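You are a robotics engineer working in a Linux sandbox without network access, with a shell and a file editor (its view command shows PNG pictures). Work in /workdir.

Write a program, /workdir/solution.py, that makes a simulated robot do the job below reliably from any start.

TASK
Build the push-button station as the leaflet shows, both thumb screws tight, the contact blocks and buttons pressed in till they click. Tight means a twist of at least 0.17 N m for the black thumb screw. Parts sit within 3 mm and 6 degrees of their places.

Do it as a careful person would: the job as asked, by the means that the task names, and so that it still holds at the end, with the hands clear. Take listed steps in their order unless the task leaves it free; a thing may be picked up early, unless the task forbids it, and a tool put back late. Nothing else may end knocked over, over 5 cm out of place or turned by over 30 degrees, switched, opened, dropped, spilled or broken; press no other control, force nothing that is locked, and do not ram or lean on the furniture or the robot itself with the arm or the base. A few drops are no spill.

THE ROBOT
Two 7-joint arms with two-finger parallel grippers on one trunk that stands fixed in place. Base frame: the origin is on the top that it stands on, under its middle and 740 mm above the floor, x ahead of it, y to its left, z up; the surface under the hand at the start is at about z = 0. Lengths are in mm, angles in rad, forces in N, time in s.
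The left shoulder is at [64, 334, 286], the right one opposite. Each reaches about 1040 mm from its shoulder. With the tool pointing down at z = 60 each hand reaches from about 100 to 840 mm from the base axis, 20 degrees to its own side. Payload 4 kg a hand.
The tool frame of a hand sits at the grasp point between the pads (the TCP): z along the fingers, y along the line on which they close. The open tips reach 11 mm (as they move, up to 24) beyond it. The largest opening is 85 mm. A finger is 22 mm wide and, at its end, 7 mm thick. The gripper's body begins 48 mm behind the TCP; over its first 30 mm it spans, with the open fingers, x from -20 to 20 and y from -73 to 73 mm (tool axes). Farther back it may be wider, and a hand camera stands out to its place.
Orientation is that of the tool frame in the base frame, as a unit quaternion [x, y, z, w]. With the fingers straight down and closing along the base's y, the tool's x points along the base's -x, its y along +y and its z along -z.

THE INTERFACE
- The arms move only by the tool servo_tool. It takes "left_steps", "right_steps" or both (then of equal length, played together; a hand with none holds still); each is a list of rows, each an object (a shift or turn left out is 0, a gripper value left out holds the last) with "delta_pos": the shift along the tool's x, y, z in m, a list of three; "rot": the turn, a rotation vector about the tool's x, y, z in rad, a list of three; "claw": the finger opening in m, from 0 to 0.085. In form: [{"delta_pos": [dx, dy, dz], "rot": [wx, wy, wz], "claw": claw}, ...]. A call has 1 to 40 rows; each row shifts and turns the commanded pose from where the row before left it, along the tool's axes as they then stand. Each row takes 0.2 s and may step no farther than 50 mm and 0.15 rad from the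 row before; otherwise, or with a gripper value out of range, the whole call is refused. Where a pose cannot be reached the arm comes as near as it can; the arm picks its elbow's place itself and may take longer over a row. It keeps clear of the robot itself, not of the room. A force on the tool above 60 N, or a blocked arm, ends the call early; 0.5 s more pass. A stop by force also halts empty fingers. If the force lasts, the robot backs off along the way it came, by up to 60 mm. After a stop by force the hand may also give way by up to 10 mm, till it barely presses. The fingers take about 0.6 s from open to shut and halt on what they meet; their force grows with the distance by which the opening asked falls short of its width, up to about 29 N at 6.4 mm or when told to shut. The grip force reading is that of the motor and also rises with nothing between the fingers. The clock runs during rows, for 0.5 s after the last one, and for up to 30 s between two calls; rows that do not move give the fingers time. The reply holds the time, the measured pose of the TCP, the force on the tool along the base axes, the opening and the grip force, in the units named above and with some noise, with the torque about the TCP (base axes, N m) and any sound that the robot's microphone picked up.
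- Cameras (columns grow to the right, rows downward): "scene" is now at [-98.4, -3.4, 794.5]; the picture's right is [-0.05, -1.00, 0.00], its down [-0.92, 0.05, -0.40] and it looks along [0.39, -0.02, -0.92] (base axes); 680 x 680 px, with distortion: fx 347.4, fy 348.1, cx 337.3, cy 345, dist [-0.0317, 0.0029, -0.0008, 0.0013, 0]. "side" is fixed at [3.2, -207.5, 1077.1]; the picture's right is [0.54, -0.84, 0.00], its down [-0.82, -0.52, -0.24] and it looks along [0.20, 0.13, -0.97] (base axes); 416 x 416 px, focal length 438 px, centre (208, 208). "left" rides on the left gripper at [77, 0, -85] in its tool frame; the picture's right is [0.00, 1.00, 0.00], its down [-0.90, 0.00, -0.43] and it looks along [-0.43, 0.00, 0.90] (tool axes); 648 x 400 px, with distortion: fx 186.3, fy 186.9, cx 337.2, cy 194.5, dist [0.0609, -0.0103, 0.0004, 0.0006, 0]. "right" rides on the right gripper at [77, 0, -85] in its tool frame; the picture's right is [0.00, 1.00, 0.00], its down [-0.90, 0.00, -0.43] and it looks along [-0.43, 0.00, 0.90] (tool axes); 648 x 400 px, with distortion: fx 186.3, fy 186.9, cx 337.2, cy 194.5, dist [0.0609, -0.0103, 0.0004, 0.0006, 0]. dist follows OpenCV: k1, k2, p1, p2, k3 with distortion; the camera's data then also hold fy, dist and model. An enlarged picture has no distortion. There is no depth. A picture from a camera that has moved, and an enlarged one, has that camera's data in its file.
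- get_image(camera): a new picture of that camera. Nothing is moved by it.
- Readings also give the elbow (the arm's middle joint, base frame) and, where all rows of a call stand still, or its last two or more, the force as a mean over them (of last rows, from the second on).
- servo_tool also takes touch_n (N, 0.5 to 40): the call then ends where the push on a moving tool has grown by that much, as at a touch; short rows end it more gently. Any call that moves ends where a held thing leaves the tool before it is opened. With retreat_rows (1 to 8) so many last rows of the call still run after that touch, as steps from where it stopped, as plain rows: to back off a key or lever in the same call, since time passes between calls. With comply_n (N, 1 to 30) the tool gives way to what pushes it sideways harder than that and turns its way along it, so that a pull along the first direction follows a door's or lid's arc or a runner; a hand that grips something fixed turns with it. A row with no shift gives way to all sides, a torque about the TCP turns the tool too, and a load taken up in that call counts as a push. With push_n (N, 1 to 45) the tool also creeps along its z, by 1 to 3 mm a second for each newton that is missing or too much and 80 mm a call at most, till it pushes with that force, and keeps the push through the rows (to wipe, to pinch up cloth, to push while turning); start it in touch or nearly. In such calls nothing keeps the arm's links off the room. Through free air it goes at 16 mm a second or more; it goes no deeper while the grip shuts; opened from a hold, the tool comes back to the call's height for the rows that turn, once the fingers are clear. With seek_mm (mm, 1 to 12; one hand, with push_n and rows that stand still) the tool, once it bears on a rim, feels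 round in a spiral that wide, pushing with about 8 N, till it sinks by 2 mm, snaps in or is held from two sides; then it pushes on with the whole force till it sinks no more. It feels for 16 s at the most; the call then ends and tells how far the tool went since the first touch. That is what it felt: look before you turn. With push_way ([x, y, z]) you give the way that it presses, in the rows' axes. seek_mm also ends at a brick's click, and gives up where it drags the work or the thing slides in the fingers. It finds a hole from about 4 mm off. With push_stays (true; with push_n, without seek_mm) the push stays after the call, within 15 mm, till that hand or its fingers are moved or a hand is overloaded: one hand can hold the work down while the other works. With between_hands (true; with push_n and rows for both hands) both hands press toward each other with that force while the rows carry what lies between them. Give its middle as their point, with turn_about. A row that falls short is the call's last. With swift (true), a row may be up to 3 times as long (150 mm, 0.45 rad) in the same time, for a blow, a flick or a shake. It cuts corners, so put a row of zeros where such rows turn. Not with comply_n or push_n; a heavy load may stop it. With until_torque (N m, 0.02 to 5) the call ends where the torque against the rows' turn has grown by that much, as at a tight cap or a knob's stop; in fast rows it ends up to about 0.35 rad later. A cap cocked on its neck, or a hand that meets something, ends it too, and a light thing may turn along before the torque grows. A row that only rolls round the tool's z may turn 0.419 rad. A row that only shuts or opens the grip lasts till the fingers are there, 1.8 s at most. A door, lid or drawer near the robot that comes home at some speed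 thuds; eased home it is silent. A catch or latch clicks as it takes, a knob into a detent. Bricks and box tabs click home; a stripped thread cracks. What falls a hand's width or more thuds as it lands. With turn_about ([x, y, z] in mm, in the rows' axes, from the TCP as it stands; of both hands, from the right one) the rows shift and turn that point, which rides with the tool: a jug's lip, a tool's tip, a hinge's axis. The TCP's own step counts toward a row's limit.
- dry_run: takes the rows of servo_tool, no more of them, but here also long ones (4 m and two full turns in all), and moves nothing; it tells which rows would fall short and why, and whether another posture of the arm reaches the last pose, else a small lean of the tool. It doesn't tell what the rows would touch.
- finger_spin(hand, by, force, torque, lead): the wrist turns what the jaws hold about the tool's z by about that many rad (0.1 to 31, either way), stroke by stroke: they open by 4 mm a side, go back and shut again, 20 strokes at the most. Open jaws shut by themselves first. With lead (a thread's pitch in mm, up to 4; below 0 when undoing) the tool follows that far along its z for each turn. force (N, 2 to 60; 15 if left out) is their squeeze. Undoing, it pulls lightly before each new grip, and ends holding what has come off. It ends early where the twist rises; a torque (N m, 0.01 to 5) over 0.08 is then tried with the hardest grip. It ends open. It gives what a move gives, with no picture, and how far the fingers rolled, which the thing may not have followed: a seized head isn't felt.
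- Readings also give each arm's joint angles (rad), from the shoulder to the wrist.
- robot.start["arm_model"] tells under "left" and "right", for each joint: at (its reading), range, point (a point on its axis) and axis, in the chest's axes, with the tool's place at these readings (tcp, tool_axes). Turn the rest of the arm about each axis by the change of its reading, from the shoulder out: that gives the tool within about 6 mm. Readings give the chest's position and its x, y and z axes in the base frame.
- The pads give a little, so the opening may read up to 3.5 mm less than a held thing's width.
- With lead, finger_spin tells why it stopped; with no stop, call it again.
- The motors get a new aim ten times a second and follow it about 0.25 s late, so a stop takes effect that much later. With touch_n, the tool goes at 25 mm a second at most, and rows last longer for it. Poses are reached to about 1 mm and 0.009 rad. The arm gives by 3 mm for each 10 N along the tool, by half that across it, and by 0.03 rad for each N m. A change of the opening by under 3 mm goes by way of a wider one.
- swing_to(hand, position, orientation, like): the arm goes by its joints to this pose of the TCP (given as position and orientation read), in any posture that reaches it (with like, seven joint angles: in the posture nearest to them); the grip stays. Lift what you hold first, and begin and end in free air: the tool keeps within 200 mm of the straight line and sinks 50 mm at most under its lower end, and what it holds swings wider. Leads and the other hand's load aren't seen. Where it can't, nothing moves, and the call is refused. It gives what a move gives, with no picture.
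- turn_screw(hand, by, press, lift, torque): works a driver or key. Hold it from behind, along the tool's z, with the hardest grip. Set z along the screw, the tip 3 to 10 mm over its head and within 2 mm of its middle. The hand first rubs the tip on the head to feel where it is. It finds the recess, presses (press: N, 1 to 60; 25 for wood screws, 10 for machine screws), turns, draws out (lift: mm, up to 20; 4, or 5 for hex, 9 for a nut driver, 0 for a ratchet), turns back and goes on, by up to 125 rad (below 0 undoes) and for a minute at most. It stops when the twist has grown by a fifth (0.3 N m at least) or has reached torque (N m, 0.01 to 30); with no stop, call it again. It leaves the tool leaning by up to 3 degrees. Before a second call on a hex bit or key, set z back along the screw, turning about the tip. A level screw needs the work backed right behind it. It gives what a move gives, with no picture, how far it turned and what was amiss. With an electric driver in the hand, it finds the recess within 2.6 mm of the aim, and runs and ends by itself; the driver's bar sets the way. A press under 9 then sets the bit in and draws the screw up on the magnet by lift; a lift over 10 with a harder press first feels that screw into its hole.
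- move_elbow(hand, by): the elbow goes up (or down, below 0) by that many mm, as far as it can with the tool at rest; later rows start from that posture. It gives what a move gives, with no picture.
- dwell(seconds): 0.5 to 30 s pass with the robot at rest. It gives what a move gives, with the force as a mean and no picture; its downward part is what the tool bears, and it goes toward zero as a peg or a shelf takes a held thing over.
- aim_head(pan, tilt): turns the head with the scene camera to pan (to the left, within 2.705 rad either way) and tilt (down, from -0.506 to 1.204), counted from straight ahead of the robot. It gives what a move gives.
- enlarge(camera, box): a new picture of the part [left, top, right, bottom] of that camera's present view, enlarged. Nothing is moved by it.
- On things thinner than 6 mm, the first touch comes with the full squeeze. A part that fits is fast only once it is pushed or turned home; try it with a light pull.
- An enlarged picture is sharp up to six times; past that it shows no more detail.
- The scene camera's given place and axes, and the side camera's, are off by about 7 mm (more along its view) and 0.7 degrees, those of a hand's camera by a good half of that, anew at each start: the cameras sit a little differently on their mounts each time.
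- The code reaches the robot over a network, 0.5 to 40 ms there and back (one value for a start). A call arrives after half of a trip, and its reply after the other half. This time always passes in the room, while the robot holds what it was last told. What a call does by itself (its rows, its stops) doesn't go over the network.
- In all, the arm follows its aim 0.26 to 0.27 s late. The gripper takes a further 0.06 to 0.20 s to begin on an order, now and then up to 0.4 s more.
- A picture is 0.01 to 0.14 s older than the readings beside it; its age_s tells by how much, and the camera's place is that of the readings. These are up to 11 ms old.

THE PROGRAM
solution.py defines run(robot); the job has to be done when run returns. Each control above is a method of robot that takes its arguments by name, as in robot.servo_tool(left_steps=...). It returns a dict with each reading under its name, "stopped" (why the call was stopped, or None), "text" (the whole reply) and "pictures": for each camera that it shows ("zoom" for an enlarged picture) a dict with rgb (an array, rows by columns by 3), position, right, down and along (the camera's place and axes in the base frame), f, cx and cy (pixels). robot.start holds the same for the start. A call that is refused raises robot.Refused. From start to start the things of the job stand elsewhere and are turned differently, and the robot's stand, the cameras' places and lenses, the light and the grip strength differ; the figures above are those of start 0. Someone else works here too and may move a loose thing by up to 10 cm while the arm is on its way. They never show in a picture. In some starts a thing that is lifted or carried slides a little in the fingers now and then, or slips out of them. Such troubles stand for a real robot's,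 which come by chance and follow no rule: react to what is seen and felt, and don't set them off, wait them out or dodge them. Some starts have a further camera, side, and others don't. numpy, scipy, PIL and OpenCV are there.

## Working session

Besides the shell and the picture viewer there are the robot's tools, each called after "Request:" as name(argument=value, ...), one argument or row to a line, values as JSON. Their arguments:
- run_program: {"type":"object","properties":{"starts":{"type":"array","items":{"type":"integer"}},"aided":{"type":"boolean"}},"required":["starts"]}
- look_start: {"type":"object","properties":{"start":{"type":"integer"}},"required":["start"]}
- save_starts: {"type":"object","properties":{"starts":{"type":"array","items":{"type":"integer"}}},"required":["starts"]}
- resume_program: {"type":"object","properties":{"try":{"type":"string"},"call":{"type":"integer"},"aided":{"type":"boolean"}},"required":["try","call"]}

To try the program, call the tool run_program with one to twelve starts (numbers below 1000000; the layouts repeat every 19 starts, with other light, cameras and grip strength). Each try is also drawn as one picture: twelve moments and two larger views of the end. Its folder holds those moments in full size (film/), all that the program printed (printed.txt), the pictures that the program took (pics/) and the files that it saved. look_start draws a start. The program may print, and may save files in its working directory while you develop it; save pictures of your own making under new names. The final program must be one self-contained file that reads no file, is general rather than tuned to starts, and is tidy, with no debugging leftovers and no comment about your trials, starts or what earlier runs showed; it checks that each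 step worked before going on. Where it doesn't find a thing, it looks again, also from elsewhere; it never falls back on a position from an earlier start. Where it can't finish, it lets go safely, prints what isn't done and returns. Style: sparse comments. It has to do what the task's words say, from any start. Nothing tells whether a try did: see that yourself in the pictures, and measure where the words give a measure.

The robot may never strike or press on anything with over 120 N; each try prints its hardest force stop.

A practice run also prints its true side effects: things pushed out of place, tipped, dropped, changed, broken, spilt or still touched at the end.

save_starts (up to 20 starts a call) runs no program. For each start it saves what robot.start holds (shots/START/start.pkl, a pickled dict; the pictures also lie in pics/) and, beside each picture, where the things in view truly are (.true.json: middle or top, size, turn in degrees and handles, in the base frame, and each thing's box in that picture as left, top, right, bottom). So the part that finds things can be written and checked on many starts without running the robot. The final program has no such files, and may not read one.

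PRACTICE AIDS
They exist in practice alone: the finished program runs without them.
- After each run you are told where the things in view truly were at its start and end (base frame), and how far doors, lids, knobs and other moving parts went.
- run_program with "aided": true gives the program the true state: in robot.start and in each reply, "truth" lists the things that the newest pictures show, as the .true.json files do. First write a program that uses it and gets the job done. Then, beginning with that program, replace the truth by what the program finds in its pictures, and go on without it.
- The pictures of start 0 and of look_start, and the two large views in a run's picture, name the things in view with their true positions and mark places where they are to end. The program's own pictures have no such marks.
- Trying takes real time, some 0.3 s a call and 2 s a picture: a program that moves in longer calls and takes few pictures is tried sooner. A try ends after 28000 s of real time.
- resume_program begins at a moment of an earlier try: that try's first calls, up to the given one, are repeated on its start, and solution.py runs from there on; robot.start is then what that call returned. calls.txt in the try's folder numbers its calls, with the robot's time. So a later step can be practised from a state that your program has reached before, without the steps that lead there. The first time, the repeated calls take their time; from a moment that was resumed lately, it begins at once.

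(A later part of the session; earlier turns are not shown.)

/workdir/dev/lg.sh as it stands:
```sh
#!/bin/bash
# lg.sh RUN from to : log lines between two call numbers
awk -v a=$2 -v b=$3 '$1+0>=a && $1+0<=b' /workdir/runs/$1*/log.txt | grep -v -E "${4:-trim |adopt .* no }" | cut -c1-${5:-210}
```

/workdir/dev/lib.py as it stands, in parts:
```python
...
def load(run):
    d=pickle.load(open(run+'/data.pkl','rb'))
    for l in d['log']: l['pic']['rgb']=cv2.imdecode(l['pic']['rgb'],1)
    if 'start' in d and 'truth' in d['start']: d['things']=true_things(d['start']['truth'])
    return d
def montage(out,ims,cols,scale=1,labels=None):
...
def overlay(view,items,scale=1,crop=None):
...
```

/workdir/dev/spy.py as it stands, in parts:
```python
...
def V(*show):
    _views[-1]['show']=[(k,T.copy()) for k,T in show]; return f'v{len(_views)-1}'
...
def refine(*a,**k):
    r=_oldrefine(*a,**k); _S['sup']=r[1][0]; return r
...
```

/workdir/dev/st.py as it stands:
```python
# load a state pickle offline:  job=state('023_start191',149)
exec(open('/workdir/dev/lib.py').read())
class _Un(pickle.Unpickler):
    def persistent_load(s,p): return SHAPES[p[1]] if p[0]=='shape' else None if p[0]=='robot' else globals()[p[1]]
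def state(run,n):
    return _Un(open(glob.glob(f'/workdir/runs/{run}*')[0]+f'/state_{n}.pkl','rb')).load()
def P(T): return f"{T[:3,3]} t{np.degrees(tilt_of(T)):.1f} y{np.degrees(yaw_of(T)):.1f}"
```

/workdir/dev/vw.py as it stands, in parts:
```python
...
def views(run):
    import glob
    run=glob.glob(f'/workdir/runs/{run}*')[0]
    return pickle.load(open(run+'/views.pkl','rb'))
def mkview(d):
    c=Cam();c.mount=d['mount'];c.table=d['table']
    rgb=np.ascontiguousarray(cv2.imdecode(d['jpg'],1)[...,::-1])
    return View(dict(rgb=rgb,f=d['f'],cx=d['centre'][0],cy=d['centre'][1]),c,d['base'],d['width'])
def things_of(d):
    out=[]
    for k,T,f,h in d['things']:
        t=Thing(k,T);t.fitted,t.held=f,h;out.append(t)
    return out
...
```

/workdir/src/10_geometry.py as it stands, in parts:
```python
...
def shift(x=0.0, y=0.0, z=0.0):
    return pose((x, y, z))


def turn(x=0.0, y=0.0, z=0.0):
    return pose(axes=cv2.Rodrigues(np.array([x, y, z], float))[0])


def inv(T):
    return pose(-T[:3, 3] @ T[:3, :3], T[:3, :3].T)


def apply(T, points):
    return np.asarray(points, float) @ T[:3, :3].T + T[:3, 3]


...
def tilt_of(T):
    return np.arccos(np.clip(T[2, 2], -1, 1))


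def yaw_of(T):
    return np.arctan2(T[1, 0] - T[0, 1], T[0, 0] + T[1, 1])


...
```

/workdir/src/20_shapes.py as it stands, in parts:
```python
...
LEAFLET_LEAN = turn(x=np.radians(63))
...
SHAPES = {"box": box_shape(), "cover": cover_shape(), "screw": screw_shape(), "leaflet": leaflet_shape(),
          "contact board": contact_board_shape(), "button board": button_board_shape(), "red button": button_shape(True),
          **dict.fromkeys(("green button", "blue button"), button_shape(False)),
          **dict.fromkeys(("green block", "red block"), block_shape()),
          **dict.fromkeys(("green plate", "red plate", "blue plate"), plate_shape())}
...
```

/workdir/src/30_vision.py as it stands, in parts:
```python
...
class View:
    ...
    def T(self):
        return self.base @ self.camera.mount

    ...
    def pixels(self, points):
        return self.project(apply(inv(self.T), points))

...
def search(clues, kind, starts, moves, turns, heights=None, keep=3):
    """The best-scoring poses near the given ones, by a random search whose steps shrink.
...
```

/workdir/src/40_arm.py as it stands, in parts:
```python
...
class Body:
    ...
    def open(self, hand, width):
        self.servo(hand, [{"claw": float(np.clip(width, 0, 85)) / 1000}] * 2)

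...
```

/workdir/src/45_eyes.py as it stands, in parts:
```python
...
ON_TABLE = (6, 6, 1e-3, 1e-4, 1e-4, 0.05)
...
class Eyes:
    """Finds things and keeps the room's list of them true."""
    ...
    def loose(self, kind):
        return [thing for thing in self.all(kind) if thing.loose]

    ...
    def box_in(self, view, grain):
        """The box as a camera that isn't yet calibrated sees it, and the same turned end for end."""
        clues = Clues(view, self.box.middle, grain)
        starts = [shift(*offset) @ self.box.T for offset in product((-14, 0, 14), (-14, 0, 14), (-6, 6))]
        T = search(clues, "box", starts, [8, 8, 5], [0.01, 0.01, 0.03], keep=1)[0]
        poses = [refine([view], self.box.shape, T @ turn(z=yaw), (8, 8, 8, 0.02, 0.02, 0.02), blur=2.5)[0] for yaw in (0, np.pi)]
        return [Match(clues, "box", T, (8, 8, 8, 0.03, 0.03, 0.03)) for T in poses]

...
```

Request:
run_program(
  starts=[203,204,205,206,207,208,209],
)

```text
start 203: the program ran to its end; ended at 1178 s after 617 calls; force stops 0; side effects: none; picture: runs/025_start203/film.png
truly, at the start (base frame, mm): station box middle [258.0, -5.0, 25.0], turned -87.0 degrees; station cover middle [364.0, 320.0, 17.0], turned -68.0 degrees; green legend plate middle [226.0, -253.0, 22.0], turned -87.0 degrees; red legend plate middle [229.0, -321.0, 22.0], turned -87.0 degrees; blue legend plate middle [222.0, -185.0, 22.0], turned -87.0 degrees; green contact block middle [378.0, 159.0, 22.0], turned 60.0 degrees; red contact block middle [220.0, 229.0, 27.0], turned 103.0 degrees; green contact block middle [359.0, 39.0, 17.0], turned -7.0 degrees; black thumb screw middle [150.0, 69.0, 16.0], turned -27.0 degrees; black thumb screw middle [130.0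, 162.0, 16.0], turned -90.0 degrees; green push button middle [168.0, -78.0, 17.0], turned 84.0 degrees; red push button middle [217.0, -376.0, 25.0], turned -93.0 degrees; blue push button middle [276.0, -417.0, 17.0], turned 31.0 degrees; button station leaflet middle [519.0, -116.0, 133.0], turned -86.0 degrees; button board middle [279.0, -250.0, 16.0], turned -87.0 degrees; contact board middle [268.0, 254.0, 13.0], turned -95.0 degrees
truly, at the end (base frame, mm): station box middle [258.0, -5.0, 25.0], turned -87.0 degrees; station cover middle [258.0, -4.0, 53.0], turned -87.0 degrees; green legend plate middle [257.0, 44.0, 63.0], turned -87.0 degrees; red legend plate middle [260.0, -4.0, 63.0], turned -87.0 degrees; blue legend plate middle [262.0, -52.0, 63.0], turned -87.0 degrees; green contact block middle [256.0, -53.0, 25.0], turned -87.0 degrees; red contact block middle [253.0, -5.0, 25.0], turned 93.0 degrees; green contact block middle [251.0, 43.0, 25.0], turned 93.0 degrees; black thumb screw middle [254.0, 82.0, 60.0], turned -68.0 degrees; black thumb screw middle [262.0, -91.0, 60.0], turned -137.0 degrees; green push button middle [251.0, 43.0, 60.0], turned 86.0 degrees; red push button middle [253.0, -5.0, 68.0], turned -91.0 degrees; blue push button middle [256.0, -52.0, 60.0], turned 63.0 degrees
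The station is built.

start 204: the program ran to its end; ended at 1281 s after 649 calls; force stops 0; side effects: none; picture: runs/025_start204/film.png
truly, at the start (base frame, mm): station box middle [243.0, 41.0, 25.0], turned 80.0 degrees; station cover middle [381.0, 206.0, 17.0], turned -95.0 degrees; green legend plate middle [266.0, -210.0, 22.0], turned -90.0 degrees; red legend plate middle [266.0, -278.0, 22.0], turned -90.0 degrees; blue legend plate middle [266.0, -142.0, 22.0], turned -90.0 degrees; green contact block middle [328.0, 471.0, 17.0], turned 123.0 degrees; red contact block middle [399.0, 373.0, 27.0], turned 38.0 degrees; green contact block middle [171.0, 279.0, 17.0], turned -156.0 degrees; black thumb screw middle [201.0, 338.0, 16.0], turned 0.0 degrees; black thumb screw middle [249.0, 342.0, 26.0], turned -173.0 degrees; green push button middle [195.0, -120.0, 17.0], turned 135.0 degrees; red push button middle [245.0, -367.0, 25.0], turned -46.0 degrees; blue push button middle [182.0, -231.0, 17.0], turned 128.0 degrees; button station leaflet middle [556.0, 96.0, 133.0], turned -93.0 degrees; contact board middle [329.0, 290.0, 13.0], turned -90.0 degrees; button board middle [319.0, -210.0, 16.0], turned -90.0 degrees
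truly, at the end (base frame, mm): station box middle [243.0, 41.0, 25.0], turned 79.0 degrees; station cover middle [244.0, 40.0, 53.0], turned 79.0 degrees; green legend plate middle [234.0, -7.0, 63.0], turned 79.0 degrees; red legend plate middle [242.0, 41.0, 63.0], turned 79.0 degrees; blue legend plate middle [251.0, 88.0, 63.0], turned 79.0 degrees; green contact block middle [239.0, -7.0, 25.0], turned 80.0 degrees; red contact block middle [248.0, 40.0, 25.0], turned 80.0 degrees; green contact block middle [257.0, 87.0, 25.0], turned 79.0 degrees; black thumb screw middle [227.0, -45.0, 60.0], turned -36.0 degrees; black thumb screw middle [259.0, 126.0, 60.0], turned 155.0 degrees; green push button middle [240.0, -8.0, 60.0], turned 94.0 degrees; red push button middle [249.0, 40.0, 68.0], turned -41.0 degrees; blue push button middle [257.0, 87.0, 60.0], turned -60.0 degrees
539 ['right blue button'] advance: Trouble("the blue button doesn't lie as it did")
The station is built.

start 205: the program ran to its end; ended at 1195 s after 616 calls; force stops 0; side effects: none; picture: runs/025_start205/film.png
truly, at the start (base frame, mm): station box middle [303.0, 20.0, 25.0], turned 1.0 degrees; station cover middle [409.0, 435.0, 17.0], turned -60.0 degrees; green legend plate middle [271.0, -159.0, 22.0], turned -90.0 degrees; red legend plate middle [271.0, -227.0, 22.0], turned -90.0 degrees; blue legend plate middle [271.0, -91.0, 22.0], turned -90.0 degrees; green contact block middle [404.0, 216.0, 22.0], turned -27.0 degrees; red contact block middle [231.0, 255.0, 27.0], turned 139.0 degrees; green contact block middle [199.0, 199.0, 17.0], turned 146.0 degrees; black thumb screw middle [166.0, 435.0, 9.0], turned 142.0 degrees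; black thumb screw middle [214.0, 109.0, 16.0], turned -24.0 degrees; green push button middle [187.0, -100.0, 17.0], turned 29.0 degrees; red push button middle [414.0, -94.0, 35.0], turned -132.0 degrees; blue push button middle [224.0, -297.0, 17.0], turned -72.0 degrees; button station leaflet middle [569.0, 74.0, 133.0], turned -92.0 degrees; button board middle [325.0, -159.0, 16.0], turned -90.0 degrees; contact board middle [319.0, 350.0, 13.0], turned -90.0 degrees
truly, at the end (base frame, mm): station box middle [301.0, 21.0, 25.0], turned 1.0 degrees; station cover middle [301.0, 21.0, 53.0], turned 1.0 degrees; green legend plate middle [253.0, 21.0, 63.0], turned 1.0 degrees; red legend plate middle [301.0, 22.0, 63.0], turned 1.0 degrees; blue legend plate middle [349.0, 23.0, 63.0], turned 1.0 degrees; green contact block middle [253.0, 15.0, 25.0], turned 2.0 degrees; red contact block middle [301.0, 16.0, 25.0], turned -179.0 degrees; green contact block middle [349.0, 17.0, 25.0], turned -179.0 degrees; black thumb screw middle [388.0, 22.0, 60.0], turned 130.0 degrees; black thumb screw middle [214.0, 19.0, 60.0], turned -62.0 degrees; green push button middle [253.0, 15.0, 60.0], turned 31.0 degrees; red push button middle [301.0, 16.0, 68.0], turned -132.0 degrees; blue push button middle [349.0, 17.0, 60.0], turned -72.0 degrees
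The station is built.

start 206: the program ran to its end; ended at 1612 s after 761 calls; force stops 0; side effects: none; picture: runs/025_start206/film.png
truly, at the start (base frame, mm): station box middle [233.0, 91.0, 25.0], turned -83.0 degrees; station cover middle [232.0, 502.0, 7.0], turned -2.0 degrees; green legend plate middle [207.0, -185.0, 22.0], turned -88.0 degrees; red legend plate middle [210.0, -253.0, 22.0], turned -88.0 degrees; blue legend plate middle [204.0, -117.0, 22.0], turned -88.0 degrees; green contact block middle [156.0, 300.0, 22.0], turned 90.0 degrees; red contact block middle [340.0, 111.0, 17.0], turned 108.0 degrees; green contact block middle [158.0, 367.0, 23.0], turned 42.0 degrees; black thumb screw middle [306.0, 413.0, 26.0], turned 56.0 degrees; black thumb screw middle [394.0, 300.0, 16.0], turned -120.0 degrees; green push button middle [412.0, -177.0, 17.0], turned -158.0 degrees; red push button middle [403.0, -27.0, 25.0], turned 177.0 degrees; blue push button middle [123.0, 20.0, 17.0], turned -67.0 degrees; button station leaflet middle [560.0, 130.0, 133.0], turned -90.0 degrees; contact board middle [269.0, 350.0, 13.0], turned -90.0 degrees; button board middle [261.0, -182.0, 16.0], turned -88.0 degrees
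truly, at the end (base frame, mm): station box middle [235.0, 91.0, 25.0], turned -85.0 degrees; station cover middle [235.0, 91.0, 53.0], turned -85.0 degrees; green legend plate middle [232.0, 139.0, 63.0], turned -85.0 degrees; red legend plate middle [236.0, 91.0, 63.0], turned -85.0 degrees; blue legend plate middle [240.0, 44.0, 63.0], turned -85.0 degrees; green contact block middle [225.0, 139.0, 25.0], turned 95.0 degrees; red contact block middle [230.0, 91.0, 25.0], turned 95.0 degrees; green contact block middle [234.0, 43.0, 25.0], turned -85.0 degrees; black thumb screw middle [242.0, 5.0, 60.0], turned 27.0 degrees; black thumb screw middle [227.0, 178.0, 60.0], turned -125.0 degrees; green push button middle [225.0, 139.0, 60.0], turned 162.0 degrees; red push button middle [230.0, 91.0, 68.0], turned -176.0 degrees; blue push button middle [234.0, 43.0, 60.0], turned 119.0 degrees
290 ['cover'] advance: Trouble('the left hand was stopped: stopped in row 3 (left hand): the held thing left the tool; the commanded pose is now the measured one')
The station is built.

start 207: the program ran to its end; ended at 447 s after 263 calls; force stops 0; side effects: none; picture: runs/025_start207/film.png
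truly, at the start (base frame, mm): station box middle [265.0, -104.0, 25.0], turned 99.0 degrees; station cover middle [371.0, 235.0, 15.0], turned -95.0 degrees; green legend plate middle [225.0, -348.0, 22.0], turned -93.0 degrees; red legend plate middle [222.0, -415.0, 22.0], turned -93.0 degrees; blue legend plate middle [228.0, -280.0, 22.0], turned -93.0 degrees; green contact block middle [217.0, 302.0, 17.0], turned -99.0 degrees; red contact block middle [123.0, -239.0, 17.0], turned -3.0 degrees; green contact block middle [123.0, -169.0, 17.0], turned -91.0 degrees; black thumb screw middle [266.0, 68.0, 26.0], turned 6.0 degrees; black thumb screw middle [386.0, -45.0, 16.0], turned 176.0 degrees; green push button middle [363.0, -513.0, 17.0], turned -151.0 degrees; red push button middle [160.0, -61.0, 25.0], turned -171.0 degrees; blue push button middle [140.0, -455.0, 17.0], turned 57.0 degrees; button station leaflet middle [556.0, -91.0, 133.0], turned -92.0 degrees; button board middle [279.0, -350.0, 16.0], turned -93.0 degrees; contact board middle [269.0, 150.0, 13.0], turned -90.0 degrees
truly, at the end (base frame, mm): station box middle [265.0, -104.0, 25.0], turned 99.0 degrees; station cover middle [371.0, 235.0, 15.0], turned -95.0 degrees; green legend plate middle [225.0, -348.0, 22.0], turned -93.0 degrees; red legend plate middle [222.0, -415.0, 22.0], turned -93.0 degrees; blue legend plate middle [228.0, -280.0, 22.0], turned -93.0 degrees; green contact block middle [501.0, -426.0, 17.0], turned 135.0 degrees; red contact block middle [123.0, -239.0, 17.0], turned -3.0 degrees; green contact block middle [280.0, -154.0, 27.0], turned -60.0 degrees; black thumb screw middle [266.0, 68.0, 26.0], turned 6.0 degrees; black thumb screw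 middle [386.0, -45.0, 16.0], turned 176.0 degrees; green push button middle [363.0, -513.0, 17.0], turned -151.0 degrees; red push button middle [160.0, -61.0, 25.0], turned -171.0 degrees; blue push button middle [140.0, -455.0, 17.0], turned 57.0 degrees
34 ['left green block'] advance: Trouble("the right camera's views of the box don't agree")
126 ['left green block'] advance: Trouble('the left hand was stopped: stopped in row 2 (left hand): the held thing left the tool; the commanded pose is now the measured one')
Not done: left green block, middle red block, right green block, cover, left screw, right screw, left green plate, middle red plate, right blue plate, left green button, right blue button, middle red button

start 208: the program ran to its end; ended at 1243 s after 663 calls; force stops 0; side effects: none; picture: runs/025_start208/film.png
truly, at the start (base frame, mm): station box middle [291.0, 27.0, 25.0], turned -25.0 degrees; station cover middle [406.0, 312.0, 17.0], turned 82.0 degrees; green legend plate middle [266.0, -260.0, 22.0], turned -90.0 degrees; red legend plate middle [266.0, -328.0, 22.0], turned -90.0 degrees; blue legend plate middle [266.0, -192.0, 22.0], turned -90.0 degrees; green contact block middle [201.0, 206.0, 17.0], turned -8.0 degrees; red contact block middle [165.0, -104.0, 17.0], turned 76.0 degrees; green contact block middle [210.0, 408.0, 17.0], turned -168.0 degrees; black thumb screw middle [153.0, 207.0, 16.0], turned -174.0 degrees; black thumb screw middle [196.0, 314.0, 16.0], turned -95.0 degrees; green push button middle [417.0, -393.0, 17.0], turned 157.0 degrees; red push button middle [462.0, -233.0, 15.0], turned -100.0 degrees; blue push button middle [412.0, -171.0, 27.0], turned 82.0 degrees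; button board middle [319.0, -260.0, 16.0], turned -90.0 degrees; button station leaflet middle [614.0, 12.0, 133.0], turned -92.0 degrees; contact board middle [343.0, 257.0, 13.0], turned -90.0 degrees
truly, at the end (base frame, mm): station box middle [292.0, 28.0, 25.0], turned -25.0 degrees; station cover middle [291.0, 28.0, 53.0], turned -25.0 degrees; green legend plate middle [249.0, 49.0, 63.0], turned -25.0 degrees; red legend plate middle [292.0, 29.0, 63.0], turned -25.0 degrees; blue legend plate middle [336.0, 9.0, 63.0], turned -25.0 degrees; green contact block middle [246.0, 44.0, 25.0], turned -25.0 degrees; red contact block middle [289.0, 23.0, 25.0], turned 155.0 degrees; green contact block middle [333.0, 3.0, 25.0], turned 155.0 degrees; black thumb screw middle [213.0, 64.0, 60.0], turned 147.0 degrees; black thumb screw middle [370.0, -9.0, 60.0], turned -125.0 degrees; green push button middle [246.0, 44.0, 60.0], turned 162.0 degrees; red push button middle [289.0, 23.0, 68.0], turned 35.0 degrees; blue push button middle [333.0, 3.0, 60.0], turned 87.0 degrees
The station is built.

start 209: the program ran to its end; ended at 1138 s after 551 calls; force stops 0; side effects: none; picture: runs/025_start209/film.png
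truly, at the start (base frame, mm): station box middle [361.0, -79.0, 25.0], turned 95.0 degrees; station cover middle [156.0, 236.0, 7.0], turned -95.0 degrees; green legend plate middle [254.0, -321.0, 22.0], turned -89.0 degrees; red legend plate middle [255.0, -389.0, 22.0], turned -89.0 degrees; blue legend plate middle [253.0, -253.0, 22.0], turned -89.0 degrees; green contact block middle [220.0, 126.0, 27.0], turned -165.0 degrees; red contact block middle [197.0, -100.0, 17.0], turned 75.0 degrees; green contact block middle [437.0, 70.0, 17.0], turned -1.0 degrees; black thumb screw middle [222.0, 313.0, 26.0], turned 139.0 degrees; black thumb screw middle [233.0, 75.0, 16.0], turned 99.0 degrees; green push button middle [150.0, -216.0, 17.0], turned -134.0 degrees; red push button middle [400.0, -421.0, 35.0], turned -84.0 degrees; blue push button middle [314.0, -373.0, 27.0], turned -135.0 degrees; button station leaflet middle [584.0, 15.0, 133.0], turned -84.0 degrees; button board middle [307.0, -320.0, 16.0], turned -89.0 degrees; contact board middle [319.0, 200.0, 13.0], turned -90.0 degrees
truly, at the end (base frame, mm): station box middle [362.0, -81.0, 25.0], turned 94.0 degrees; station cover middle [362.0, -81.0, 53.0], turned 94.0 degrees; green legend plate middle [364.0, -129.0, 63.0], turned 94.0 degrees; red legend plate middle [361.0, -81.0, 63.0], turned 94.0 degrees; blue legend plate middle [357.0, -33.0, 63.0], turned 94.0 degrees; green contact block middle [371.0, -129.0, 25.0], turned 94.0 degrees; red contact block middle [367.0, -81.0, 25.0], turned 94.0 degrees; green contact block middle [363.0, -33.0, 25.0], turned 94.0 degrees; black thumb screw middle [355.0, 5.0, 60.0], turned 103.0 degrees; black thumb screw middle [368.0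, -168.0, 60.0], turned 58.0 degrees; green push button middle [371.0, -129.0, 60.0], turned -130.0 degrees; red push button middle [367.0, -81.0, 68.0], turned -80.0 degrees; blue push button middle [363.0, -33.0, 60.0], turned -131.0 degrees
The station is built.
```

```bash
cd /workdir; X="trim |adopt .* no |refresh|scan scene"; dev/lg.sh 025_start207 0 270 "$X" 220 | grep -v "adopt scene" | head -120
```

```text
   0      0 == begin left green block try 1
   9     19 furnish [691.7 798.4 105.8 539.5] box [ 274.3 -115.7    0. ] t0.0 y-80.5 0.85 ['leaflet [460.  -96.6   0. ] t63.0 y-90.7 s0.70', 'contact board [275.3 137.8  -0. ] t0.0 y-89.4 s0.75', 'button board [ 291.2 -3
  21     60 calibrate left v7 [ 264.8 -103.9    0. ] t0.0 y98.9 [-1.5  1.6  6.3] [ 0.5  0.2 -0. ] ['0.85', '0.96', '0.86', '0.99', '0.83', '0.94', '0.83', '0.94']
  34     89 TROUBLE the right camera's views of the box don't agree [85.2, 85.1]
  34     89 == recover
  36     92 == begin left green block try 2
  44    103 furnish [691.4 798.1 106.  539.9] box [ 274.3 -115.7    0. ] t0.0 y-80.5 0.84 ['leaflet [459.  -96.4   0. ] t63.0 y-90.7 s0.70', 'contact board [275.3 137.8  -0. ] t0.0 y-89.4 s0.74', 'button board [ 291.2 -3
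  56    142 calibrate left v19 [ 265.  -103.8    0. ] t0.0 y98.8 [0.1 0.2 0.1] [ 0.1 -0.1  0.1] ['0.83', '0.94', '0.60', '0.67', '0.83', '0.93', '0.84', '0.95']
  69    171 calibrate right v23 [ 264.8 -103.7    0. ] t0.0 y99.2 [-3.2  3.6  5.3] [ 0.4  0.2 -0.3] ['0.68', '0.65', '0.99', '0.86', '0.95', '0.84', '0.99', '0.85']
  75    179 furnish [676.8 778.6 115.8 555.3] box [ 264.9 -103.7   -0. ] t0.0 y-80.8 0.93 ['leaflet [472.9 -66.9  -0. ] t63.0 y-104.6 s0.40', 'contact board [267.  150.3  -0. ] t0.0 y-89.7 s0.84', 'button board [ 279.9 -
  75    179 == hunt  
  95    216 scan left v46 [190. 430.   0.] gone [] missing ['blue button']
 100    230 adopt right v48 TAKEN blue button [ 139.9 -455.1   17.2] t0 s0.85 c371 sc1059
 100    230 scan right v47 [ 190. -430.    0.] gone [] missing []
 100    230 == end left green block part False done False real 298
 100    230 == begin left green block try 3
 100    230 PLAN green block left cost 1.6/0.0 w21.9+22 lean 0 slant 0 fit at [ 123.5 -170.    16.7] 1.0s
 104    246 scan left v49 [ 123.5 -170.    16.7] gone [] missing []
 106    246 PLAN green block left cost 0.7/0.0 w21.9+22 lean 0 slant 0 fit at [ 122.7 -169.1   16.7] 0.8s
 107    246 == take 
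 111    251 confirm v52 True s0.91 moved [0.3 0.1 0.1]
 123    264 in_hand v53 True change [-0.2 -0.1  0.3] [ 0.3  0.1 -0. ] vs nominal [-0.5 -0.1 -0. ] [ 0.3  0.2 -0. ] ['0.92/506', '0.93/505'] w 22.1
 123    264 == deliver  left green block
 126    266 said servo_tool stopped in row 2 (left hand): the held thing left the tool; the commanded pose is now the measured one
 126    267 TROUBLE the left hand was stopped: stopped in row 2 (left hand): the held thing left the tool; the commanded pose is now the measured one [0.0, 85.1]
 126    267 == recover
 128    268 == hunt 
 135    274 == review
 138    286 station v60 wide True [-0.07  0.05 -0.37] [0.98] [0.98]
 138    286 == begin left green block try 4
 138    286 PLAN green block right cost 3.1/0.0 w21.9+22 lean 0 slant 0 aside at [214.4 302.3  16.6] 3.0s
 142    303 scan right v61 [214.4 302.3  16.6] gone [] missing []
 144    303 PLAN green block right cost 2.2/0.0 w21.9+22 lean 0 slant 0 aside at [216.8 301.9  16.6] 3.4s
 145    303 == take 
 149    310 confirm v64 True s0.93 moved [ 0.  -0.2  0. ]
 160    322 in_hand v65 True change [0.8 0.4 0.2] [ 0.5  0.1 -0.4] vs nominal [-0.6  0.4  0.3] [ 0.5  0.1 -0.4] ['0.95/510', '0.95/513'] w 21.9
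 160    322 == lay_aside 
 165    334 scan right v66 [ 500.  -425.9   41.4] gone [] missing []
 168    338 touch left 5.7 [-353.6 -183.4   -0.3] t0.1 y-144.0 F [ 0.1 -0.4  0.7]
 172    342 scan right v67 [ 500.2 -425.1   16.4] gone [] missing []
 173    342 == end left green block part False done False real 430
 173    342 == begin left green block try 5
 173    342 PLAN green block right cost 2.2/0.0 w21.9+22 lean 0 slant 0 aside at [ 499.9 -425.1   16.7] 3.2s
 176    347 scan right v69 [ 499.9 -425.1   16.7] gone [] missing []
 177    347 PLAN green block right cost 2.2/0.0 w21.9+22 lean 0 slant 0 aside at [ 499.7 -425.1   16.7] 2.4s
 178    347 == take 
 182    353 confirm v71 True s0.96 moved [ 0.5 -0.1  0.1]
 192    364 in_hand v72 True change [-0.   0.4  0.2] [ 0.  -0.9 -0.5] vs nominal [0.4 0.4 0.6] [ 0.  -0.9 -0.5] ['0.96/610', '0.97/623'] w 22.2
 192    364 == lay_aside 
 195    367 scan right v73 [ 500.9 -424.7   41.7] gone [] missing []
 198    371 touch left 6.0 [-353.  -182.8   -0. ] t0.1 y-143.8 F [ 0.2 -0.3 -0.2]
 202    375 scan right v74 [ 499.5 -424.6   16.6] gone [] missing []
 203    375 == end left green block part False done False real 471
 203    375 == begin left green block try 6
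 203    375 PLAN green block right cost 2.2/0.0 w21.9+22 lean 0 slant 0 aside at [ 499.5 -424.4   16.7] 2.3s
 206    380 scan right v76 [ 499.5 -424.4   16.7] gone [] missing []
 207    380 PLAN green block right cost 2.2/0.0 w21.9+22 lean 0 slant 0 aside at [ 499.7 -424.4   16.7] 2.1s
 208    380 == take 
 212    387 confirm v78 True s0.96 moved [-0.4  0.   0.1]
 223    398 in_hand v79 True change [-0.1  0.4  0. ] [ 0.3 -0.9 -0.6] vs nominal [-0.4  0.4 -0.4] [ 0.3 -0.9 -0.6] ['0.94/538', '0.94/556'] w 22.1
 223    398 == lay_aside 
 226    401 scan right v80 [ 500.3 -425.5   40.7] gone [] missing []
 229    405 touch left 5.9 [-354.  -183.    -0.1] t0.0 y-143.7 F [-0.3  0.2 -0.3]
 233    409 scan right v81 [ 499.9 -425.6   16.5] gone [] missing []
 234    409 == end left green block part False done False real 509
 234    409 == begin left green block try 7
 234    409 PLAN green block right cost 2.2/0.0 w21.9+22 lean 0 slant 0 aside at [ 499.6 -425.8   16.7] 2.0s
 237    414 scan right v83 [ 499.6 -425.8   16.7] gone [] missing []
 238    414 PLAN green block right cost 2.2/0.0 w21.9+22 lean 0 slant 0 aside at [ 499.9 -425.5   16.7] 1.9s
 239    414 == take 
 243    420 confirm v85 True s0.96 moved [-0.3 -0.3  0.1]
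 251    429 in_hand v86 True change [-0.   0.4  0.1] [ 0.2 -0.8 -0.6] vs nominal [0.2 0.4 0.5] [ 0.2 -0.7 -0.6] ['0.97/550', '0.96/539'] w 21.8
 251    429 == lay_aside 
 254    431 scan right v87 [ 500.8 -425.    41.6] gone [] missing []
 257    436 touch left 5.9 [-353.7 -183.7   -0.1] t0.1 y-143.6 F [0.2 0.2 0.4]
 261    440 scan right v88 [ 500.5 -425.2   16.6] gone [] missing []
 262    440 == end left green block part False done False real 545
 262    440 == put_down
 263    447 END real 550
```

View /workdir/runs/025_start207/film.png

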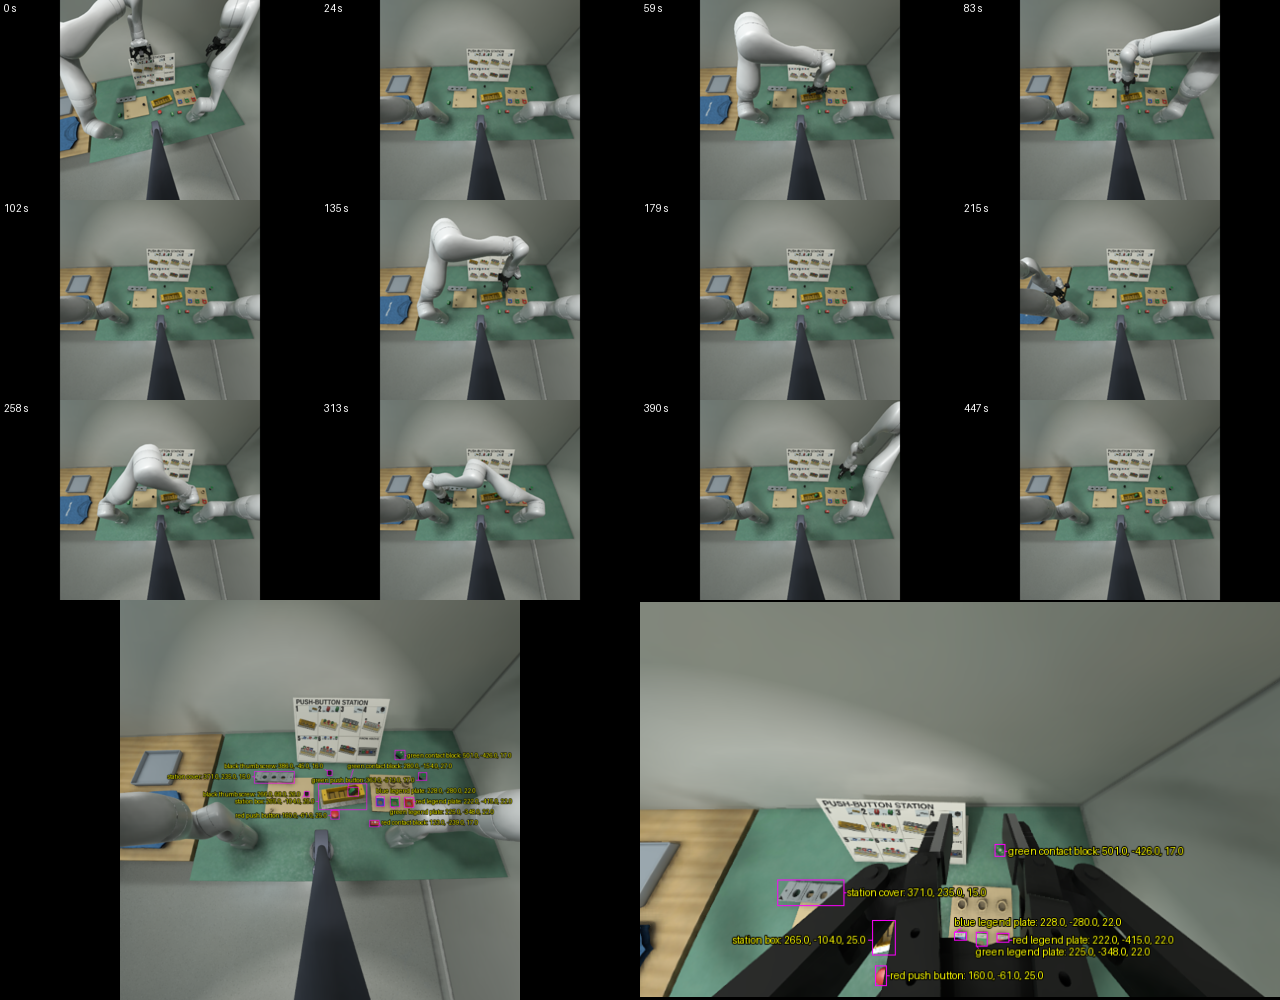

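```bash
cd /workdir && dev/lg.sh 025_start207 126 138 "trim" 220; python3 dev/vw.py 025_start207 60 60r 11r 10r -a; cat > dev/t5.py <<'E'
exec(open('/workdir/dev/st.py').read())
job=state('025_start207',138);b=job.body
for t in job.eyes.loose('green block'): print(P(inv(job.eyes.box.T)@t.T), (inv(job.eyes.box.T)@t.T)[:3,2])
E
python3 dev/t5.py
```

```text
 126    266 said servo_tool stopped in row 2 (left hand): the held thing left the tool; the commanded pose is now the measured one
 126    267 TROUBLE the left hand was stopped: stopped in row 2 (left hand): the held thing left the tool; the commanded pose is now the measured one [0.0, 85.1]
 126    267 == recover
 128    268 == hunt 
 131    274 adopt scene v55 no cover [481.3  12.6  25.9] t165 s0.54 c6032 sc4782
 132    274 adopt scene v56 TAKEN green block [ 280.  -151.9   25.2] t91 s0.73 c1043 sc1064
 132    274 scan scene v54 [320.   0.   0.] gone [] missing []
 134    274 adopt scene v58 no cover [486.7  18.6  11.5] t9 s0.46 c7149 sc4177
 134    274 scan scene v57 [320. 330.   0.] gone [] missing []
 135    274 scan scene v59 [ 320. -330.    0.] gone [] missing []
 135    274 == review
 138    286 station v60 wide True [-0.07  0.05 -0.37] [0.98] [0.98]
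 138    286 == begin left green block try 4
 138    286 PLAN green block right cost 3.1/0.0 w21.9+22 lean 0 slant 0 aside at [214.4 302.3  16.6] 3.0s
[409.   -12.35  -0.  ] t0.0 y162.8 [-0.  0.  1.]
[-56.88   7.43  25.53] t91.3 y-92.4 [ 0.42 -0.91 -0.02]
```

View /workdir/dev/out.png

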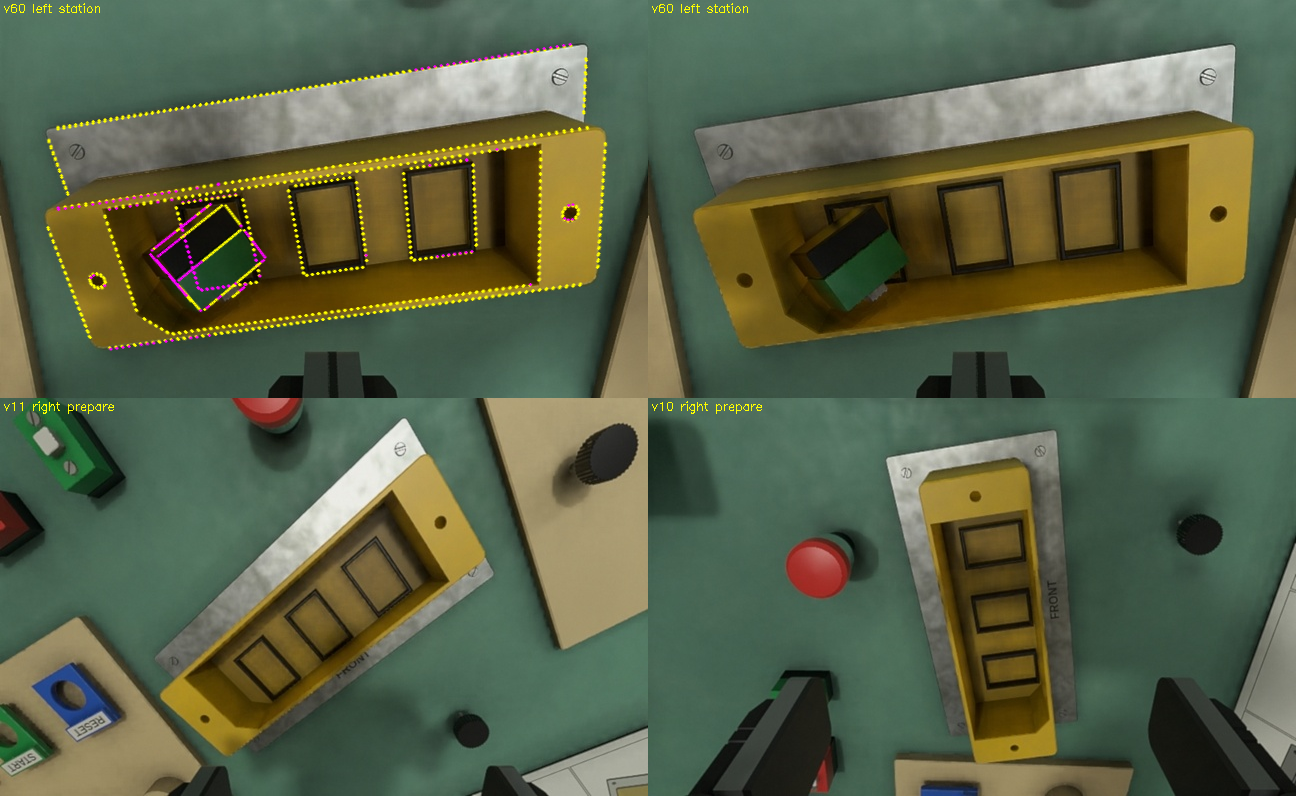

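```bash
cd /workdir && for f in runs/0{17,18,19,20,21,24,25}*/log.txt; do grep -n -E "TROUBLE.*(left the|strangely)" $f | while IFS=: read n rest; do echo "--- $f"; awk -v n=$n 'NR>=n-40 && NR<n && /== (deliver|take|lay_aside)/{l=$0} NR>=n-40 && NR<n && /in_hand|station|confirm/{m=$0} NR==n{print l; print substr(m,1,60); print substr($0,1,130)} NR>n && NR<n+25 && /TAKEN|search_station/{print substr($0,1,130)}' $f; done; done; grep -h "in_hand" runs/02[045]*/log.txt | python3 -c "
import sys,re,numpy as np
for l in sys.stdin:
    m=re.search(r'change \[(.*?)\] \[(.*?)\]',l);a=np.array(m[1].split(),float);b=np.array(m[2].split(),float)
    if np.abs(a).max()>2 or np.abs(b).max()>6: print(l[:170].rstrip())"
```

```text
--- runs/017_start6/log.txt
 204    294 == deliver  cover
 204    294 in_hand v61 True change [-0.8  0.1  0. ] [ 0.  -
 206    302 TROUBLE the left arm was stopped: stopped (left hand): the held thing left the tool; the commanded pose is now the mea
 211    307 adopt scene v63 TAKEN cover [417.  106.3  23.3] t11 s0.69 c9270 sc8940
--- runs/020_start192/log.txt
 180    254 == take 
 184    258 confirm v59 True s0.91 moved [ 0.3 -0.1  0.4]
 191    268 TROUBLE the left hand was stopped: stopped in row 3 (left hand): the held thing left the tool; the commanded pose is n
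 198    277 adopt scene v61 TAKEN cover [394.  332.2  21.1] t173 s0.63 c7289 sc7290
--- runs/020_start192/log.txt
 420    914 == deliver  middle red plate
 420    914 in_hand v102 True change [-0.2 -0.   0.2] [-0.2 
 421    919 TROUBLE the left arm was stopped: stopped (left hand): the held thing left the tool; the commanded pose is now the mea
 444    948 search_station red plate v117 ['red plate [253.2 -19.4  64.5] t0 s0.93 c804 sc1707']
--- runs/020_start193/log.txt
 492   1045 == take 
 503   1058 in_hand v124 False change [0. 0. 0.] [0. 0. 0.] 
 503   1058 TROUBLE the green button sits strangely in the fingers
 508   1063 adopt scene v126 TAKEN green button [ 409.1 -316.1   13.5] t77 s0.68 c473 sc691
--- runs/020_start193/log.txt
 592   1159 == take 
 596   1164 confirm v150 True s0.93 moved [0.1 0.1 0. ]
 600   1170 TROUBLE the left hand was stopped: stopped in row 4 (left hand): the held thing left the tool; the commanded pose is n
 607   1180 adopt scene v152 TAKEN blue button [ 401.5 -122.3   17.2] t0 s0.68 c459 sc970
--- runs/025_start206/log.txt
 280    482 == take 
 283    488 confirm v90 True s0.95 moved [0.2 0.1 0.1]
 290    498 TROUBLE the left hand was stopped: stopped in row 3 (left hand): the held thing left the tool; the commanded pose is n
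 298    505 adopt scene v93 TAKEN cover [221.9 498.3  21. ] t7 s0.94 c3053 sc4745
 300    505 adopt scene v95 TAKEN screw [305.6 397.8  23.9] t91 s0.77 c263 sc492
--- runs/025_start207/log.txt
 123    264 == deliver  left green block
 123    264 in_hand v53 True change [-0.2 -0.1  0.3] [ 0.3  
 126    267 TROUBLE the left hand was stopped: stopped in row 2 (left hand): the held thing left the tool; the commanded pose is n
 132    274 adopt scene v56 TAKEN green block [ 280.  -151.9   25.2] t91 s0.73 c1043 sc1064grep: runs/018*/log.txt: No such file or directory
grep: runs/019*/log.txt: No such file or directory
grep: runs/021*/log.txt: No such file or directory
```

```bash
cd /workdir && grep -h furnish runs/02[045]*/log.txt | grep -o "leaflet [^']*" | awk '{print $NF}' | tr '\n' ' '; echo; cat > dev/t7.py <<'E'
exec(open('/workdir/dev/vw.py').read().split("if __name__")[0])
D=views('025_start207');V=D['views']
print([(i,d['by']) for i,d in enumerate(V[:30])])
e=Eyes.__new__(Eyes);e.box=things_of(V[8])[0];print(e.box.T[:3,3])
for i in range(8,12):
    v=mkview(V[i]);ms=e.box_in(v,1.2);print(i,[(round(m.support,2),m.T[:3,3],round(np.degrees(yaw_of(m.T)),1),round(np.degrees(tilt_of(m.T)),1)) for m in ms])
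i=[i for i,d in enumerate(V) if d['by']=='furnish'][-4];v=mkview(V[i]);t=[t for t in things_of(V[i+5]) if t.kind=='leaflet'][0];t0=[t for t in things_of(V[i]) if t.kind=='leaflet'][0]
montage('/workdir/dev/out.png',[overlay(v,[(t.shape,t.T)]),overlay(v,[(t0.shape,t0.T)])],2,1)
E
python3 dev/t7.py
```

```text
s0.65 s0.48 s0.42 s0.43 s0.66 s0.62 s0.88 s0.55 s0.40 s0.88 s0.63 s0.85 s0.90 s0.89 s0.89 s0.87 s0.83 s0.88 s0.80 s0.65 s0.76 s0.59 s0.40 s0.87 s0.75 s0.60 s0.69 s0.62 s0.83 s0.84 s0.80 s0.87 s0.79 s0.60 s0.70 s0.70 s0.40 s0.84 s0.88 s0.84 s0.62 
[(0, 'furnish'), (1, 'furnish'), (2, 'furnish'), (3, 'furnish'), (4, 'prepare'), (5, 'prepare'), (6, 'prepare'), (7, 'prepare'), (8, 'prepare'), (9, 'prepare'), (10, 'prepare'), (11, 'prepare'), (12, 'furnish'), (13, 'furnish'), (14, 'furnish'), (15, 'furnish'), (16, 'prepare'), (17, 'prepare'), (18, 'prepare'), (19, 'prepare'), (20, 'prepare'), (21, 'prepare'), (22, 'prepare'), (23, 'prepare'), (24, 'calibrate_scene'), (25, 'furnish'), (26, 'furnish'), (27, 'furnish'), (28, 'furnish'), (29, 'scan')]
[ 264.82 -103.9     0.  ]
8 [(np.float32(0.68), array([261.81, -90.56,   4.25]), np.float64(98.8), np.float64(0.4)), (np.float32(0.64), array([262.68, -96.62,   3.75]), np.float64(-81.2), np.float64(0.1))]
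9 [(np.float32(0.98), array([ 268.48, -106.58,    3.6 ]), np.float64(98.9), np.float64(0.4)), (np.float32(0.85), array([ 268.49, -106.58,    3.62]), np.float64(-81.0), np.float64(0.4))]
10 [(np.float32(0.94), array([ 267.68, -100.21,    3.67]), np.float64(98.8), np.float64(0.5)), (np.float32(0.85), array([ 267.51, -100.22,    3.77]), np.float64(-81.2), np.float64(0.5))]
11 [(np.float32(0.99), array([262.79, -99.11,   3.37]), np.float64(98.9), np.float64(0.3)), (np.float32(0.85), array([262.74, -99.12,   3.36]), np.float64(-81.1), np.float64(0.3))]
```

View /workdir/dev/out.png

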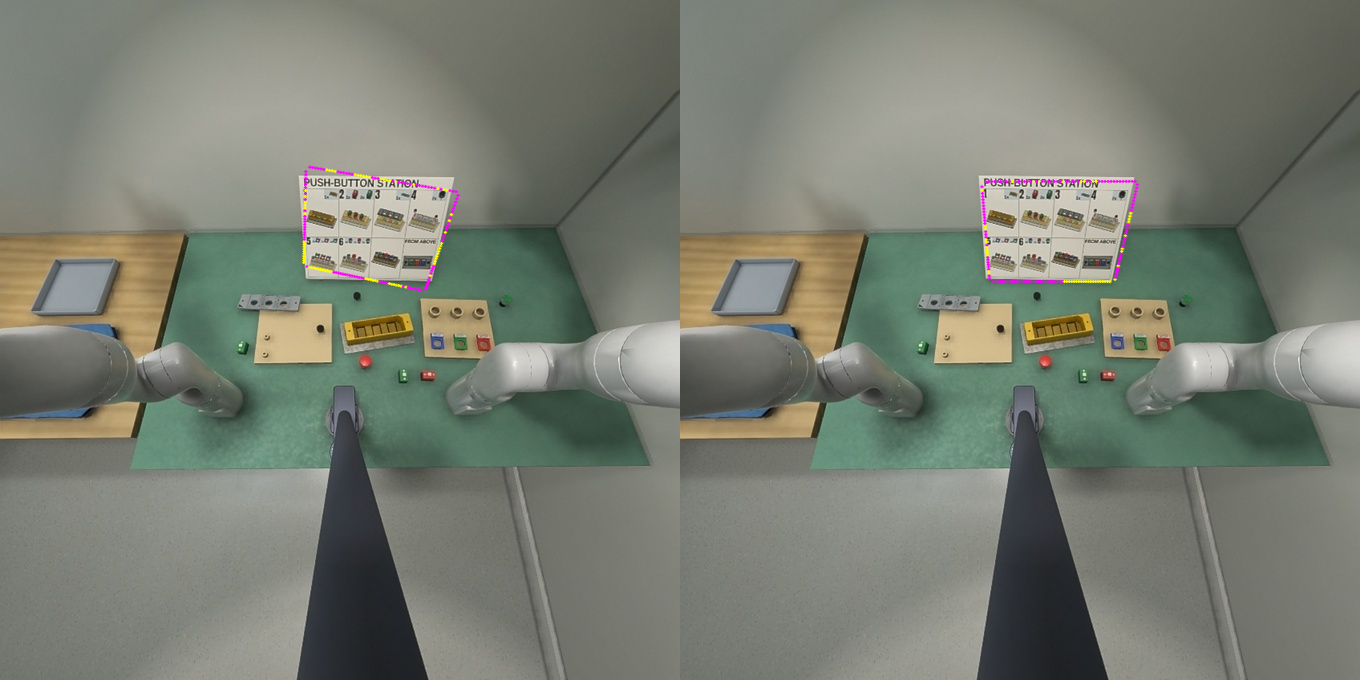

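```bash
cd /workdir && ls shots | tr '\n' ' '; ls shots/1 shots/1/pics; cat > dev/t8.py <<'E'
exec(open('/workdir/dev/vw.py').read().split("if __name__")[0])
import json
def truth(layout):
    for s in os.listdir('/workdir/shots'):
        if int(s)%19==layout:
            for f in glob.glob(f'/workdir/shots/{s}/**/*.true.json',recursive=True):
                j=json.load(open(f));j=j if isinstance(j,list) else j.get('things',j)
                for t in j:
                    if 'leaflet' in str(t): return t
out=[]
for r in sorted(glob.glob('/workdir/runs/02[045]*')):
    n=r.split('/')[-1];D=views(n);V=D['views'];t=truth(int(n.split('start')[1])%19)
    k=[i for i,d in enumerate(V) if d['by']=='calibrate_scene'][0]+1
    out.append((n,V[0],V[k],t))
print(out[0][3]);pickle.dump(out,open('/workdir/dev/leaflets.pkl','wb'))
E
python3 dev/t8.py
```

```text
0 1 10 100 1003 1004 1005 101 102 11 12 123456 13 14 15 16 17 18 19 2 20 21 29 3 34 35 4 47 5 5006 5007 5008 56 6 7 77777 8 9 999999 shots/1:
pics
start.pkl

shots/1/pics:
000_left.json
000_left.png
000_left.true.json
000_right.json
000_right.png
000_right.true.json
000_scene.json
000_scene.png
000_scene.true.json
000_side.json
000_side.png
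000_side.true.json
{'name': 'button station leaflet', 'centre': [584.0, 15.0, 133.0], 'size': [420.0, 193.0, 265.0], 'yaw': -84.0, 'tilt': 0, 'foot_top_z': [0.0, 265.0], 'box': [0, 8, 180, 190]}
```

```bash
cd /workdir && cat > dev/t9.py <<'E'
exec(open('/workdir/dev/vw.py').read().split("if __name__")[0])
L=pickle.load(open('/workdir/dev/leaflets.pkl','rb'))
# rectified leaflet picture from a good fit
n,a,b,t=L[3];v=mkview(b)
T=shift(t['centre'][0],t['centre'][1])@turn(z=np.radians(t['yaw']))@shift(y=-96.5)@LEAFLET_LEAN
T,s=refine([v],SHAPES['leaflet'],T,ON_TABLE,blur=6);print(s,T[:3,3],np.degrees(yaw_of(T)),t)
xs,ys=np.meshgrid(np.arange(-230,230,.5),np.arange(320,-20,-.5))
px=v.pixels(apply(T,np.stack([xs,ys,0*xs],-1))).astype(np.float32)
im=cv2.remap(v.rgb,px,None,cv2.INTER_CUBIC);cv2.imwrite('/workdir/dev/out.png',im[...,::-1])
g=im.astype(float).mean(2)
from scipy.signal import find_peaks
c=np.median(g[150:620],0);print([xs[0,i] for i in find_peaks(-c,prominence=10)[0]])
c=np.percentile(g[:,60:-60],75,axis=1);print([ys[i,0] for i in find_peaks(-c,prominence=10)[0]])
E
python3 dev/t9.py
```

```text
[np.float32(0.8895349)] [467.78 -38.57   0.  ] -93.12924369183223 {'name': 'button station leaflet', 'centre': [557.0, -45.0, 133.0], 'size': [420.0, 193.0, 265.0], 'yaw': -93.0, 'tilt': 0, 'foot_top_z': [0.0, 265.0], 'box': [13, 0, 204, 155]}
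[np.float64(-215.5), np.float64(-201.0), np.float64(-160.0), np.float64(-134.5), np.float64(-100.5), np.float64(-50.0), np.float64(-34.5), np.float64(0.5), np.float64(101.5), np.float64(184.5), np.float64(201.5), np.float64(215.0)]
[np.float64(308.0), np.float64(295.0), np.float64(273.0), np.float64(195.0), np.float64(140.5), np.float64(63.5), np.float64(6.5), np.float64(-5.0)]
```

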